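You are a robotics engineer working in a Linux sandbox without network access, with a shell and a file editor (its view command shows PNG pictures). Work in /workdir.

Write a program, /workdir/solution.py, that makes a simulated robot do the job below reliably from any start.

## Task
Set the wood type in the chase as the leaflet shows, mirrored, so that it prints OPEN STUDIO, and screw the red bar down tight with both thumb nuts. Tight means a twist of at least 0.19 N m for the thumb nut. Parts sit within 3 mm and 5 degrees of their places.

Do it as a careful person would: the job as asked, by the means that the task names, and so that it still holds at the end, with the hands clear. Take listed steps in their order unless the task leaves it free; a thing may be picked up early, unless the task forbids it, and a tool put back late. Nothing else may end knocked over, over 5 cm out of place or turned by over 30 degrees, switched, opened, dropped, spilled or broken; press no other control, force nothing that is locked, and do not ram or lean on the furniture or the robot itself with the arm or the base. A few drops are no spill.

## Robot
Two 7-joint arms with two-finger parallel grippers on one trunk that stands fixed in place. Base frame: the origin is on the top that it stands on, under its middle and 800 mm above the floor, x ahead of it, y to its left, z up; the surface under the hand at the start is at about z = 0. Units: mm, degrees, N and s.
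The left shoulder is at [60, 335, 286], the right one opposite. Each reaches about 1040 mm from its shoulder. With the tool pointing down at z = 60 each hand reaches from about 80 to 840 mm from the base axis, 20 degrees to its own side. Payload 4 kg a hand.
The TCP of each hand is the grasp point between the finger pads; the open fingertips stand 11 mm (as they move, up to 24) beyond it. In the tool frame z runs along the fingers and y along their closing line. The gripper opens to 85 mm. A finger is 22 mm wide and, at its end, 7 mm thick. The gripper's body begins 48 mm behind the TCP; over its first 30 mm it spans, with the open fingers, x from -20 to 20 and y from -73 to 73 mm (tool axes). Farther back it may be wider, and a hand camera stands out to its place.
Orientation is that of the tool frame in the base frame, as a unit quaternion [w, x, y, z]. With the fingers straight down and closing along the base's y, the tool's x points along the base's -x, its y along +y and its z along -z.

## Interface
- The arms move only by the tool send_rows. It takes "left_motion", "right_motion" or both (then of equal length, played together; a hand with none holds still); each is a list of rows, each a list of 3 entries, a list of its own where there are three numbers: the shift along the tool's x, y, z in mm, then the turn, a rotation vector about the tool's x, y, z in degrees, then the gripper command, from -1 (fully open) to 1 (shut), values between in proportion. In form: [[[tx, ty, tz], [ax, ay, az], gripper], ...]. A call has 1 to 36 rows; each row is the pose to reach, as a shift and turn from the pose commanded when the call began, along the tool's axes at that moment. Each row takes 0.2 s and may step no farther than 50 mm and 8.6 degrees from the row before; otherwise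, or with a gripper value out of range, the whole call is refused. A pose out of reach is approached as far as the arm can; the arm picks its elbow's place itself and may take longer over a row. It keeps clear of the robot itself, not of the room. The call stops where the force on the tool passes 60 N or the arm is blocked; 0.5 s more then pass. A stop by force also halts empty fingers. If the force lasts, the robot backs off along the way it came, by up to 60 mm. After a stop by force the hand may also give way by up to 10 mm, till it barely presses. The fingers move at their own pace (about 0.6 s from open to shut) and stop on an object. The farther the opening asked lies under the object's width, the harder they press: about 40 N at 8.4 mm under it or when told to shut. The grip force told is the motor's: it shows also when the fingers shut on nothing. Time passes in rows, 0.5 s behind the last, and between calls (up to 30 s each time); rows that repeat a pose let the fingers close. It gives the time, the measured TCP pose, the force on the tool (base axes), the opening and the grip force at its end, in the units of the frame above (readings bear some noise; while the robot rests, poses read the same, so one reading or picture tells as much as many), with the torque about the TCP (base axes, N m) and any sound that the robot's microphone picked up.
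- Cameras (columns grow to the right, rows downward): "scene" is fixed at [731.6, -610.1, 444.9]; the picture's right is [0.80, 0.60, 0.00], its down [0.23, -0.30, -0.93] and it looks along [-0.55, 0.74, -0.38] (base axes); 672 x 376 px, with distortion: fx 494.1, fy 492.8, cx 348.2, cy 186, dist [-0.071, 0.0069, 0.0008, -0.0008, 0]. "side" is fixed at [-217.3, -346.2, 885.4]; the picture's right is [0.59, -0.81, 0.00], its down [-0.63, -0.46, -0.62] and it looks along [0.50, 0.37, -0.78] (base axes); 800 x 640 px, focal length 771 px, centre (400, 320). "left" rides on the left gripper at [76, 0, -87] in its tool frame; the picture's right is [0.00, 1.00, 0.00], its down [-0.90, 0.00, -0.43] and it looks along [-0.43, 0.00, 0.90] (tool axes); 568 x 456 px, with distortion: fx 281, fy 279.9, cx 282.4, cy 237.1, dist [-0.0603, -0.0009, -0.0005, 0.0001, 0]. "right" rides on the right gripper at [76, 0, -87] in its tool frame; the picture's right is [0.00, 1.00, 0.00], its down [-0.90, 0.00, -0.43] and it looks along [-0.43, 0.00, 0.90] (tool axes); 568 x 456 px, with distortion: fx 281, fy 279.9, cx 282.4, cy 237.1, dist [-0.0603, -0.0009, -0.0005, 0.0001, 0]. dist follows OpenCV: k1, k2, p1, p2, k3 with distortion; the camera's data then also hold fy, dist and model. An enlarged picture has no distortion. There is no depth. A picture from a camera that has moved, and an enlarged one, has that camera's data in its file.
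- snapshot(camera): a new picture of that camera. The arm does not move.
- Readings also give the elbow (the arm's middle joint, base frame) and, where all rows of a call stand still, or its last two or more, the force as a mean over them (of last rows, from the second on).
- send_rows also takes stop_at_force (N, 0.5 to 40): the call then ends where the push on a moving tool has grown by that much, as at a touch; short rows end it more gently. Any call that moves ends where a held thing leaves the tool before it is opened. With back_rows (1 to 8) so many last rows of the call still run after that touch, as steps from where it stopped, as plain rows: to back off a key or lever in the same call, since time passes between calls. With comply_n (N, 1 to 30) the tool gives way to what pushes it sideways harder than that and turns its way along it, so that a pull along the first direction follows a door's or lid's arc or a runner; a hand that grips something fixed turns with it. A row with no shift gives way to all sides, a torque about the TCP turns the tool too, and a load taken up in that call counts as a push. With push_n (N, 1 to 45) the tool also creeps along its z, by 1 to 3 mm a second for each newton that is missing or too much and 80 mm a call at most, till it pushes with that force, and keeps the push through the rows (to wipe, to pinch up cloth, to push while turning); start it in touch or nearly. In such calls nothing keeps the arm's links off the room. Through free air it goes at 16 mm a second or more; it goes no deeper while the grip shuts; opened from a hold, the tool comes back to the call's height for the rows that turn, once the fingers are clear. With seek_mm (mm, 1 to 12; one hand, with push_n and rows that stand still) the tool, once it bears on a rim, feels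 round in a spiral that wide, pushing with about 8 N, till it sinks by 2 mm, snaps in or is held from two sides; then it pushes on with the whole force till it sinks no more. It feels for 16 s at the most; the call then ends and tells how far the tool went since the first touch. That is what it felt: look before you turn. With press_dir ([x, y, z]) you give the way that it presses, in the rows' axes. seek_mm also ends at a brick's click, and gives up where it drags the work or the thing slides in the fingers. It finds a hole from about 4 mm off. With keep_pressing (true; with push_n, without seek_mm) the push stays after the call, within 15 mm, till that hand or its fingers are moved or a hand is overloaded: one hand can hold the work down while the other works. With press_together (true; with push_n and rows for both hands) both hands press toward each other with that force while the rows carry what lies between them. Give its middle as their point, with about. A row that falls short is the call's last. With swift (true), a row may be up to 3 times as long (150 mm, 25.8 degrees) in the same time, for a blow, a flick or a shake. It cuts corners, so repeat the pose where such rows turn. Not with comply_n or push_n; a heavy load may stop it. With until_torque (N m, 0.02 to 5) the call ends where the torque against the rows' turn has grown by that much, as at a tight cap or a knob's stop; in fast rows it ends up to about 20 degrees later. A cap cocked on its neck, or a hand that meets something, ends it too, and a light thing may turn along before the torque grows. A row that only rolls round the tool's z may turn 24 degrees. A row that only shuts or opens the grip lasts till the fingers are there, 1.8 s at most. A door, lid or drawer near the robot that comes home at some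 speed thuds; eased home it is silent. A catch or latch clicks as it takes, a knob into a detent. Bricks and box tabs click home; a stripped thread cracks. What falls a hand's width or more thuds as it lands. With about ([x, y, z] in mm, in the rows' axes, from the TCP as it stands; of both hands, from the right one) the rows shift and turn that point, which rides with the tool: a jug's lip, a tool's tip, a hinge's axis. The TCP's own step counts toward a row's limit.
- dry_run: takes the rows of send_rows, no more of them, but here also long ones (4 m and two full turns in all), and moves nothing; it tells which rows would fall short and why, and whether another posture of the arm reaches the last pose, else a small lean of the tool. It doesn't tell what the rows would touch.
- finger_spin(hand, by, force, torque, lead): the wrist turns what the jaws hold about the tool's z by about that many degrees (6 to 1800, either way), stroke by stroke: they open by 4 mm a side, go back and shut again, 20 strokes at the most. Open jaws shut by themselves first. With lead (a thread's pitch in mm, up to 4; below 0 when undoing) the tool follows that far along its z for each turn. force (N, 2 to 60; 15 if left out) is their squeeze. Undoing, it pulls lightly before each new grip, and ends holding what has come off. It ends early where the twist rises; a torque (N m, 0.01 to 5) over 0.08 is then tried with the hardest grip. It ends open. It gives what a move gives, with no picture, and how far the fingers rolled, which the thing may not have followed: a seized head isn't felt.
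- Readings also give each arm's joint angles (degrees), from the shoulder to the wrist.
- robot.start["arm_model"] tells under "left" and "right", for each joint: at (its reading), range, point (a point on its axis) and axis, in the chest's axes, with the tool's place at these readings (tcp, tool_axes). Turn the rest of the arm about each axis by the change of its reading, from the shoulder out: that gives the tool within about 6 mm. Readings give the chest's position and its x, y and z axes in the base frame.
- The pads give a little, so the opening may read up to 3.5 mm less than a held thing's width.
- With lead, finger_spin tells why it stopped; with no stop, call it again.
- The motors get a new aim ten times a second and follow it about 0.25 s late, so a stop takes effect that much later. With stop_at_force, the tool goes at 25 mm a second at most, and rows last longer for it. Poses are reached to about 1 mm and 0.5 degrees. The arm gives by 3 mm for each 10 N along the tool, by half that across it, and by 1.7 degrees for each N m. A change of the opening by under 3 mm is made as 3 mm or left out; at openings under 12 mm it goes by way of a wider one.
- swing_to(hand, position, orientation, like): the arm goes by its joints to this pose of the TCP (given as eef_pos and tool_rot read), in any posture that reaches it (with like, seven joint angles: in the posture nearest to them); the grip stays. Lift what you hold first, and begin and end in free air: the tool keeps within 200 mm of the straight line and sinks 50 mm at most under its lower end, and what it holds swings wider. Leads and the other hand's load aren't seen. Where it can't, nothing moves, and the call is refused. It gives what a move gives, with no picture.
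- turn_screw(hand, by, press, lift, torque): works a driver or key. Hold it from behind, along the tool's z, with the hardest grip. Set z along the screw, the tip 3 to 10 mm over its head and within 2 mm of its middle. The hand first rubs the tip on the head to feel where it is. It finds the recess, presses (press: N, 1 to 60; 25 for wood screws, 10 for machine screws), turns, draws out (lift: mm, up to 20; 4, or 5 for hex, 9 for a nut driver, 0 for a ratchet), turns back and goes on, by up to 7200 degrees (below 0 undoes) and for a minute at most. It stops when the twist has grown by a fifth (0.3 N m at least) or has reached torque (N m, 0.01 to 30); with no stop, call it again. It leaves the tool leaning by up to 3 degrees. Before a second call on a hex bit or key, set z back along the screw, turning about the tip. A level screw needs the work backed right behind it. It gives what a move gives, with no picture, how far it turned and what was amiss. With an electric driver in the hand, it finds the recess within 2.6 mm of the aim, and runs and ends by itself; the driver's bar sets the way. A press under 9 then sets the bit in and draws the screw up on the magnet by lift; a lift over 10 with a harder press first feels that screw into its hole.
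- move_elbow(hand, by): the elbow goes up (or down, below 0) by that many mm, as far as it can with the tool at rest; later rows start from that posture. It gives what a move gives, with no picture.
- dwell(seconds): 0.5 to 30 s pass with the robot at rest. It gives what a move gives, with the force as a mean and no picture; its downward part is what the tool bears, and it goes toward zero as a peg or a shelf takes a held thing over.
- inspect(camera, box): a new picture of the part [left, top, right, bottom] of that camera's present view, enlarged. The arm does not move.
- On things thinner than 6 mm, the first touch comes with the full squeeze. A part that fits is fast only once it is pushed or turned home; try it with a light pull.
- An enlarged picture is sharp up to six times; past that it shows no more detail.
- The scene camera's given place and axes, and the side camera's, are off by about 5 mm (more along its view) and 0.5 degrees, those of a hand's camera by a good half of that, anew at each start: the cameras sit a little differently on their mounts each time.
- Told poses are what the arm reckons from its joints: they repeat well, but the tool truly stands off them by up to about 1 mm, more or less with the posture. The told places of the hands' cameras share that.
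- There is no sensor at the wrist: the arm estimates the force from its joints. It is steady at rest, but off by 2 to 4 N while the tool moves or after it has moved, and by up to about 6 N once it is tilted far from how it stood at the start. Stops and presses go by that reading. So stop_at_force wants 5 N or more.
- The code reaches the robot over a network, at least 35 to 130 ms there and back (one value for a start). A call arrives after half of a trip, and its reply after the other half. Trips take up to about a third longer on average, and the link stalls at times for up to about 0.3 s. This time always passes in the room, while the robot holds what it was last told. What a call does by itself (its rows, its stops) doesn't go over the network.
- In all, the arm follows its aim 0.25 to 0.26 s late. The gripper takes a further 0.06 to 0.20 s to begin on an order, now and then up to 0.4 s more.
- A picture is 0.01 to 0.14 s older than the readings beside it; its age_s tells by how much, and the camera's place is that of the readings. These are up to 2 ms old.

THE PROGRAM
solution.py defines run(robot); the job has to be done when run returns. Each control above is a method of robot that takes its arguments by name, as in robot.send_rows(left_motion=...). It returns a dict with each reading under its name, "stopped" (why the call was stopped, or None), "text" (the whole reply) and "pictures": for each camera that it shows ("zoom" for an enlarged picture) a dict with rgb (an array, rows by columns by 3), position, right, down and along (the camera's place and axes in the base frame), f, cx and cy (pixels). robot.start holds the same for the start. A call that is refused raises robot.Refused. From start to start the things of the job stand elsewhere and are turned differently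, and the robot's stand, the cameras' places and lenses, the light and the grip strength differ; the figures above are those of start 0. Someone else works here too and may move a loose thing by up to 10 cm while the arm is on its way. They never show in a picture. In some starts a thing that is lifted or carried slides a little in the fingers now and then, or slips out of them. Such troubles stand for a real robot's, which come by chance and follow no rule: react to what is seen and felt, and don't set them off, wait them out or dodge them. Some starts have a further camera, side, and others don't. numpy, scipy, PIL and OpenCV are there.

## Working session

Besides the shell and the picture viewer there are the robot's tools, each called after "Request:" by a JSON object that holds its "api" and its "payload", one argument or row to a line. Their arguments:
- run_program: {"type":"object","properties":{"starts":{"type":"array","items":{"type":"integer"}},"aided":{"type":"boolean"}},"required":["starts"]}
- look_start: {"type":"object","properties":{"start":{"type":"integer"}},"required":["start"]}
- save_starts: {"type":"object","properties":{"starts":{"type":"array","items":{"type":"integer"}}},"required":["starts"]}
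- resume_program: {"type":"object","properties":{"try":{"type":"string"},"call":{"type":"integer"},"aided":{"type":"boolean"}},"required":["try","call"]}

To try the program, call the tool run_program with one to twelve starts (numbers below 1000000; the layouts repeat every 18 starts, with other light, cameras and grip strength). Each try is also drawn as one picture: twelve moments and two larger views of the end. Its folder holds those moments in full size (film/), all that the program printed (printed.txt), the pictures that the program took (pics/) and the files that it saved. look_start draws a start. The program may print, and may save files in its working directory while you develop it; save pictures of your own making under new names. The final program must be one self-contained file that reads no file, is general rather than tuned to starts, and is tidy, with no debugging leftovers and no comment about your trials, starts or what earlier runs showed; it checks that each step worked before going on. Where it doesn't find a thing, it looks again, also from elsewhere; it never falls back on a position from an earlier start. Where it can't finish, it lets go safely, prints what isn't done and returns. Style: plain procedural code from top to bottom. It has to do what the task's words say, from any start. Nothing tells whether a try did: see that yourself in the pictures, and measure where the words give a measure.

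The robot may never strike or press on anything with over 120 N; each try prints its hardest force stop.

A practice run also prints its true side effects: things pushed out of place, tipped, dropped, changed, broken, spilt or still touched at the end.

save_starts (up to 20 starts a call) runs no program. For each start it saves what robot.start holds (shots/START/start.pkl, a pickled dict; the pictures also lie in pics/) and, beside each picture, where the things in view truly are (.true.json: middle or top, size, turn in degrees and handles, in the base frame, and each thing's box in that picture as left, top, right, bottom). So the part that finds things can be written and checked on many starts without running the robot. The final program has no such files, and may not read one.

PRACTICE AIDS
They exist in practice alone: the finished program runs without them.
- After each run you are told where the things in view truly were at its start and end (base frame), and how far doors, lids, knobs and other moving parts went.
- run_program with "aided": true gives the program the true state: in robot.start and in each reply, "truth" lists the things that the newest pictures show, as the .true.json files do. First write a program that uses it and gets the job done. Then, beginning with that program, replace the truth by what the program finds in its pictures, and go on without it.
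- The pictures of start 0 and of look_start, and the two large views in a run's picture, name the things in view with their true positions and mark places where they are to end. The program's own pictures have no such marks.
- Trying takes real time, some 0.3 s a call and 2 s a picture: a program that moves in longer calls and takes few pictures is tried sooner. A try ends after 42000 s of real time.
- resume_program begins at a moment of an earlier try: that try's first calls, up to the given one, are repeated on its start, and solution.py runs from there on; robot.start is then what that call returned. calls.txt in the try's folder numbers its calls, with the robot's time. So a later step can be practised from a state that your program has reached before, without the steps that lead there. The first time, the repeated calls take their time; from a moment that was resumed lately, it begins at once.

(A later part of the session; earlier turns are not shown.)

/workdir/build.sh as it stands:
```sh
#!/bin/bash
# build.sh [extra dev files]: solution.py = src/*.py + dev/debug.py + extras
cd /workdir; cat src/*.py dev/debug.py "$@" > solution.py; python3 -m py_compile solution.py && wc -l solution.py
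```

View /workdir/tmp/v.png

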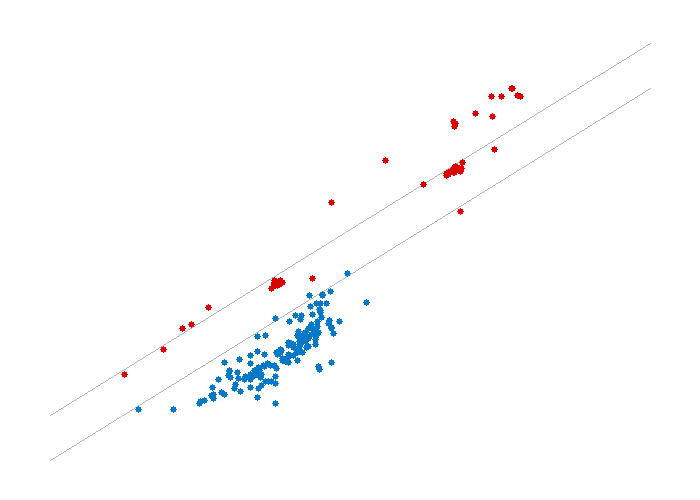

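```bash
cd /workdir && ./build.sh && wc -l solution.py src/*.py && python3 -c "import ast;ast.parse(open('solution.py').read())"
```

```text
1870 solution.py
  1870 solution.py
    54 src/00_head.py
    63 src/10_geometry.py
    84 src/20_arm.py
   172 src/25_space.py
   110 src/30_models.py
   110 src/40_vision.py
    72 src/45_search.py
   129 src/48_find.py
   116 src/50_survey.py
    37 src/55_room.py
   249 src/60_parts.py
    57 src/65_forme.py
   152 src/70_plan.py
   300 src/80_hands.py
   136 src/90_run.py
  3711 total
```

```bash
cd /workdir && cat src/00_head.py src/10_geometry.py src/20_arm.py src/25_space.py
```

```text
"""Sets OPEN STUDIO in wood type, mirrored, in the chase and screws the red bar down. Units: mm, degrees, N."""
from itertools import product

import cv2
import numpy as np
from numpy.linalg import norm
from scipy.optimize import least_squares
from scipy.spatial import KDTree
from scipy.spatial.transform import Rotation

X, Y, Z = np.eye(3)

# The robot.
HANDS = ("right", "left")
SIDE = {"right": -1, "left": 1}
DOWN = np.diag([-1.0, 1.0, -1.0])
JOINT_LIMITS = np.array([160, 110, 75, 144, 130, 112, 165])
MAST = (((0, 0, 0), (0, 0, 50), 54), ((-100, -24, 92), (68, 24, 92), 16), ((-10, 0, 100), (-10, 0, 900), 35))
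OPEN, SHUT = 85, 0
HOVER, LIFT = 55, 45

# The things. A part's frame is at its middle, with y toward a letter's top. The chase's frame is at the middle of its
# floor, with x toward the head wall.
WIDTHS = {"O": 34, "P": 30, "E": 26, "N": 33, "S": 29, "T": 28, "U": 31, "D": 32, "I": 13}
SIZES = {letter: (width, 42, 23) for letter, width in WIDTHS.items()}
SIZES.update(spacer=(22, 42, 16), strip=(169, 13, 16), bar=(169, 46, 9), nut=(26, 26, 13), chase=(161, 194, 12))
FACED = [*WIDTHS, "nut"]
RELIEF, COLLAR, WALL, BOARD, FLOOR, HEAD, INNER = 3, 3, 12, 9, 12, 68.5, 85
STUDS = np.array([(-64.6, -44, 21.7), (-64.6, 44, 21.7)])
BOARD_BOX = np.array([(-100, -310, -FLOOR), (160, 310, BOARD - FLOOR)])
CHASE_BOXES = np.array([((HEAD, -97, -3), (80.5, 97, WALL)), ((-80.5, -97, -3), (HEAD, -INNER, WALL)),
                        ((-80.5, INNER, -3), (HEAD, 97, WALL))] + [(top - (4, 4, top[2]), top + (4, 4, 0)) for top in STUDS])

# The forme: its lines from the robot's right to its left, the twist that the nuts get (N m) and their thread's pitch.
LINES = (["spacer", *"OPEN", "spacer"], [*"STUDIO"])
TIGHT, PITCH = 0.28, 1.25

# How the stations of a survey are shifted, to look again from elsewhere.
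OFFSETS = ((0, 0), (30, -50), (-40, 40))

# A picture is read into maps: eight for the directions of edges, then one for each colour.
INK, WOOD, PALE, BRASS, RED, SHOULDER = range(8, 14)

# The strip is so plain that other things pass for it, unless it has to match better by this much.
DOUBT = {"strip": 0.08}

# How firmly a fit holds a pose's shifts and turns.
FREE = (0.05,) * 6
FLAT = (0.05, 0.05, 0.05, 100, 100, 0.05)
LEVEL = (0.05, 0.05, 100, 100, 100, 0.05)

# The turns that bring each side of a box up, its face first.
FACES = [Rotation.from_euler("xy", angles, degrees=True).as_matrix()
         for angles in ((0, 0), (0, 90), (0, -90), (90, 0), (-90, 0), (180, 0))]
# ---------------------------------------------------------------- geometry

def turn(axis, degrees):
    return cv2.Rodrigues(np.radians(degrees) * np.asarray(axis, float))[0]


def turn_vector(R):
    return Rotation.from_matrix(R).as_rotvec(degrees=True)


def frame(R=np.eye(3), p=(0, 0, 0)):
    T = np.eye(4)
    T[:3, :3], T[:3, 3] = R, p
    return T


def shift(x=0, y=0, z=0):
    return frame(p=(x, y, z))


def twist(x):
    """The pose of a shift (mm) and a rotation vector (degrees)."""
    return frame(turn(x[3:6], 1), x[:3])


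def inverse(T):
    return frame(T[:3, :3].T, -T[:3, :3].T @ T[:3, 3])


def apply(T, points):
    return np.asarray(points, float) @ T[:3, :3].T + T[:3, 3]


def apart(A, B):
    """The distance (mm) and the angle (degrees) between two poses."""
    return norm(A[:3, 3] - B[:3, 3]), norm(turn_vector(A[:3, :3].T @ B[:3, :3]))


def heading(T):
    return np.degrees(np.arctan2(T[1, 0] - T[0, 1], T[0, 0] + T[1, 1]))


def slope(direction):
    """The angle of a unit vector from straight up."""
    return np.degrees(np.arccos(np.clip(direction[2], -1, 1)))


def corners(low, high):
    return np.array(list(product(*zip(low, high))), float)


def box_distance(points, low, high):
    """The signed distance of points from a box."""
    out = np.maximum(low - points, points - high)
    return norm(np.maximum(out, 0), axis=-1) + np.minimum(out.max(-1), 0)


def box_surface(low, high, step):
    axes = [np.linspace(a, b, int((b - a) / step) + 2) for a, b in zip(low, high)]
    grid = np.stack(np.meshgrid(*axes), -1).reshape(-1, 3)
    return grid[((grid == low) | (grid == high)).any(1)]


# ---------------------------------------------------------------- arm model

def chain(job, hand, angles):
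    """The tool's pose and each joint's place and axis at these joint angles."""
    model = job["robot"].start["arm_model"][hand]
    T = frame(np.array(job["reading"]["chest axes"]).T, job["reading"]["chest position"])
    places, axes = [], []
    for angle, at, point, axis in zip(angles, model["at"], model["point"], model["axis"]):
        places.append(T[:3, :3] @ point + T[:3, 3])
        axes.append(T[:3, :3] @ axis)
        R = turn(axis, angle - at)
        T = T @ frame(R, point - R @ point)
    return T @ frame(np.array(model["tool_axes"]).T, model["tcp"]), np.array(places), np.array(axes)


def track(job, hand, angles, goal, rounds=3):
    """The joint angles that reach a near pose with the least motion, as the arm's controller does; or None."""
    angles = np.array(angles, float)
    for _ in range(rounds):
        T, places, axes = chain(job, hand, angles)
        error = np.r_[(goal[:3, 3] - T[:3, 3]) / 300, cv2.Rodrigues(goal[:3, :3] @ T[:3, :3].T)[0][:, 0]]
        J = np.r_[np.cross(axes, T[:3, 3] - places).T / 300, axes.T]
        angles += np.degrees(J.T @ np.linalg.solve(J @ J.T + 1e-4 * np.eye(6), error))
    return angles if norm(error) < 0.03 else None


def comfortable(angles, spare=0):
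    """Whether the elbow is up and all joints are clear of their ends."""
    return (angles is not None and (np.abs(angles) <= JOINT_LIMITS - spare * np.array([1, 0, 1, 0.1, 1, 0.5, 1])).all()
            and angles[1] > -12 and angles[3] > 14 + spare / 2)


def posture(job, hand, goal):
    """The joint angles that reach a pose with the elbow on top, or None."""
    upright, places, axes = chain(job, hand, np.zeros(7))
    upper, fore, wrist = np.diff([places[1, 2], places[3, 2], places[5, 2], upright[2, 3]])
    reach = apply(goal, (0, 0, -wrist)) - places[1]
    span = norm(reach)
    if not upper - fore < span < upper + fore:
        return None
    azimuth = np.degrees(np.arctan2(reach[1], reach[0]))
    lean = slope(reach / span) - np.degrees(np.arccos((upper ** 2 + span ** 2 - fore ** 2) / (2 * upper * span)))
    bend = np.degrees(np.arccos((span ** 2 - upper ** 2 - fore ** 2) / (2 * upper * fore)))
    rest = (turn(Z, azimuth) @ turn(Y, lean + bend)).T @ goal[:3, :3] @ upright[:3, :3].T
    swivel = (np.degrees(np.arctan2(rest[1, 2], rest[0, 2])) + 90) % 180 - 90
    rest = turn(Z, -swivel) @ rest
    angles = np.array([azimuth, lean, 0, bend, swivel, np.degrees(np.arctan2(rest[0, 2], rest[2, 2])),
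                       np.degrees(np.arctan2(rest[1, 0], rest[1, 1]))])
    angles[::2] *= np.sign(axes[::2, 2])
    angles = track(job, hand, angles, goal, 4)
    return angles if comfortable(angles, 12) else None


def tool_pose(job, hand):
    w, x, y, z = job["reading"][hand + "_tool_rot"]
    return frame(Rotation.from_quat([x, y, z, w]).as_matrix(), job["reading"][hand + "_eef_pos"])


def joint_angles(job, hand):
    return np.array(job["reading"][hand + "_joint angles"])


def finger_gap(job, hand):
    return job["reading"][hand + "_finger_gap"]


def finger_tip(opening):
    """How far the fingertips stand beyond the TCP: they swing on links 57.5 mm long."""
    return np.sqrt(57.5 ** 2 - (opening / 2 - 5.7) ** 2) - 33


def hand_boxes(opening):
    """The hand as boxes (low and high corner) in the tool frame. The two pads come first."""
    tip, y = finger_tip(opening), opening / 2
    finger = [((-11, y, tip - 38), (11, y + 7.5, tip)), ((-7.5, y, tip - 38), (7.5, y + 13.5, tip - 6)),
              ((-14, y - 4, tip - 60), (14, y + 31, tip - 38))]
    boxes = []
    for low, high in finger:
        boxes += [(low, high), ((low[0], -high[1], low[2]), (high[0], -low[1], high[2]))]
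    boxes += [((-20, -62 - y / 4, -96), (20, 62 + y / 4, -46)), ((-47, -42, -150), (38, 42, -82)),
              ((38, -24, -125), (98, 24, -82)), ((35, -46, -170), (79, 46, -136)), ((-44, -44, -350), (44, 44, -150))]
    return np.array(boxes, float)




# ---------------------------------------------------------------- free space

def part_boxes(kind):
    half = np.array(SIZES[kind]) / 2
    if kind in WIDTHS:
        return [(-half, half - RELIEF * Z), ((2.3, 2.3, 0) - half, half - (2.3, 2.3, 0))]
    return [(-half, half)]


def solids(job, but=None):
    """The chase and the parts whose places are known, each as a pose and a box's corners."""
    return [(job["chase"], *box) for box in CHASE_BOXES if job["chase"] is not None] + [
        (part["pose"], *box) for part in job["parts"] if part is not but and part["pose"] is not None
        for box in part_boxes(part["kind"])]


def ground(job, points):
    """The height of the table, the board or the chase's floor under points."""
    if job["chase"] is None:
        return np.full(len(points), FLOOR)
    on_board = box_distance(apply(inverse(job["board"]), points)[:, :2], *BOARD_BOX[:, :2]) < 0
    in_chase = (np.abs(apply(inverse(job["chase"]), points)[:, :2]) < np.array(SIZES["chase"][:2]) / 2).all(1)
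    return np.where(in_chase, FLOOR, BOARD * on_board)


def obstacles(job, hand, but=None):
    """What a hand must keep clear of, as balls (middle and radius): the things, the room and the parked robot."""
    groups = [(apply(T, box_surface(low, high, 4)), 0) for T, low, high in solids(job, but)] + [(job["room"], 4)]
    if job["chase"] is not None:
        rim = box_surface(*BOARD_BOX, 4)
        groups.append((apply(job["board"], rim[box_distance(rim[:, :2], *BOARD_BOX[:, :2]) > -1]), 0))
    groups += [(box_surface(low, high, 10), radius) for low, high, radius in MAST]
    for arm in HANDS:
        tool, places, _ = chain(job, arm, posture(job, arm, parking(arm)))
        groups.append((np.linspace(places[1] * (1, 1, 0), places[1], 16), 60))
        if arm != hand:
            joints = [places[1], places[3], places[5], tool[:3, 3]]
            groups += [(np.linspace(a, b, 20), radius) for a, b, radius in zip(joints, joints[1:], (72, 65, 110))]
    return np.vstack([np.c_[points, np.full(len(points), radius)] for points, radius in groups])


def clearance(job, balls, tool, boxes):
    """How far boxes in the tool's frame stay from the balls and the ground, up to 30 mm."""
    local = apply(inverse(tool), balls[:, :3])
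    points = apply(tool, np.vstack([corners(*box) for box in boxes]))
    gap = min((points[:, 2] - ground(job, points)).min(), 30)
    near = box_distance(local, boxes[:, 0].min(0), boxes[:, 1].max(0)) - balls[:, 3] < gap
    local, radii = local[near], balls[near, 3]
    return min((box_distance(local, *box) - radii).min(initial=gap) for box in boxes)


def load_boxes(job, hand):
    """The hand as it is, with what it holds."""
    boxes = hand_boxes(finger_gap(job, hand))
    if job["held"] is None or job["held"]["hand"] != hand:
        return boxes
    half = np.array(SIZES[job["held"]["kind"]]) / 2
    points = apply(job["held"]["pose"], corners(-half, half))
    return np.vstack([boxes, [(points.min(0), points.max(0))]])


# ---------------------------------------------------------------- moving

def line(start, goal, step=45, long_way=False):
    """Poses at even steps from one pose to another. The long way, the tool rolls round the other side."""
    change = start[:3, :3].T @ goal[:3, :3]
    roll = heading(change)
    lean = turn_vector(change @ turn(Z, -roll))
    roll -= long_way * np.copysign(360, roll)
    count = int(max(norm(goal[:3, 3] - start[:3, 3]) / step, (abs(roll) + norm(lean)) / 8.3)) + 1
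    return [frame(start[:3, :3] @ turn(lean, k) @ turn(Z, roll * k), (1 - k) * start[:3, 3] + k * goal[:3, 3])
            for k in np.arange(1, count + 1) / count]


def send(job, hand, poses, opening=None, **options):
    """Moves the tool through poses, with a new opening if one is given. Tells whether nothing stopped it."""
    if opening is not None:
        job["opening"][hand] = opening
    grip = float(np.clip(1 - job["opening"][hand] / 42.5, -1, 1))
    for first in range(0, len(poses), 36):
        steps = inverse(tool_pose(job, hand)) @ np.array(poses[first:first + 36])
        rows = [[T[:3, 3].tolist(), turn_vector(T[:3, :3]).tolist(), grip] for T in steps]
        job["reading"] = job["robot"].send_rows(**{hand + "_motion": rows}, **options)
        if job["reading"]["stopped"]:
            return False
    return True


def straight(job, hand, goal, step=25, opening=None, **options):
    return send(job, hand, line(tool_pose(job, hand), goal, step) + [goal], opening, **options)


def set_fingers(job, hand, opening):
    send(job, hand, [tool_pose(job, hand)] * 2, opening)


def settle(job, hand, goal):
    """Takes out what is left of a move's error. For free air only."""
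    for _ in range(4):
        distance, angle = apart(tool_pose(job, hand), goal)
        if distance < 0.25 and angle < 0.15:
            break
        straight(job, hand, goal)


def route(job, hand, goal):
    """Poses that lead to a goal clear of everything and within the joints' ranges, or None."""
    start, balls, boxes = tool_pose(job, hand), obstacles(job, hand), load_boxes(job, hand)
    needed = min(12, clearance(job, balls, start, boxes) - 1, clearance(job, balls, goal, boxes) - 1)
    ways = [[]]
    for height, hub in product((0, 200, 300), (None, (380, 0), (400, 250 * SIDE[hand]), (400, -150 * SIDE[hand]))):
        up, over = (shift(z=max(height - T[2, 3], 0)) @ T for T in (start, goal))
        middle = [frame(turn(Z, heading(T @ frame(DOWN))) @ DOWN, (*hub, max(height, 130))) for T in (up, over)] if hub else []
        ways.append([up, *middle, over])
    for way, long_way in product(ways, (False, True)):
        stops = [start, *way, goal]
        poses = [T for k, (a, b) in enumerate(zip(stops, stops[1:])) if max(apart(a, b)) > 0.01
                 for T in line(a, b, 35, long_way and k == len(way) // 2)]
        angles = joint_angles(job, hand)
        for k, T in enumerate(poses):
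            before, angles = angles, track(job, hand, angles, T)
            if (not comfortable(angles, min(4 * k - 12, 0)) or np.abs(angles - before).max() > 25
                    or clearance(job, balls, T, boxes) < needed):
                break
        else:
            return poses
    return None


def swing(job, hand, goal):
    """Goes to a high pose by the joints, ending with the elbow on top."""
    x, y, z, w = Rotation.from_matrix(goal[:3, :3]).as_quat()
    job["reading"] = job["robot"].swing_to(hand=hand, position=goal[:3, 3].tolist(), orientation=[w, x, y, z],
                                           like=posture(job, hand, goal).tolist())


def go(job, hand, goal, opening=None):
    """Travels to a pose in free air. Tells whether the tool got there."""
    if abs(joint_angles(job, hand)[2]) > 30 and joint_angles(job, hand)[1] > 15:
        job["reading"] = job["robot"].move_elbow(hand=hand, by=300)
    poses = route(job, hand, goal)
    if poses is None or not send(job, hand, poses + [goal] * 2, opening):
        return False
    distance, angle = apart(tool_pose(job, hand), goal)
    return distance < 4 and angle < 3


def side_pose(hand, x, y, z=350):
    """The tool pointing down, on the hand's own side for y above zero, with its camera looking outward."""
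    return frame(turn(Z, 90 * SIDE[hand]) @ DOWN, (x, y * SIDE[hand], z))


def parking(hand):
    return side_pose(hand, 420, 570, 300)


def park(job, hand):
    """Takes a hand up and out to its own side, and leaves its arm with the elbow on top."""
    home = parking(hand)
    if apart(tool_pose(job, hand), home)[0] > 10 and not go(job, hand, home):
        straight(job, hand, shift(z=max(home[2, 3] - tool_pose(job, hand)[2, 3], 0)) @ tool_pose(job, hand), 45)
    if apart(tool_pose(job, hand), home)[0] > 10 or not comfortable(joint_angles(job, hand), 35):
        swing(job, hand, home)


def use(job, hand):
    """Gets ready to work with a hand: parks the other, and this one too if its arm is badly bent."""
    park(job, HANDS[hand == HANDS[0]])
    if not comfortable(joint_angles(job, hand)):
        park(job, hand)
```

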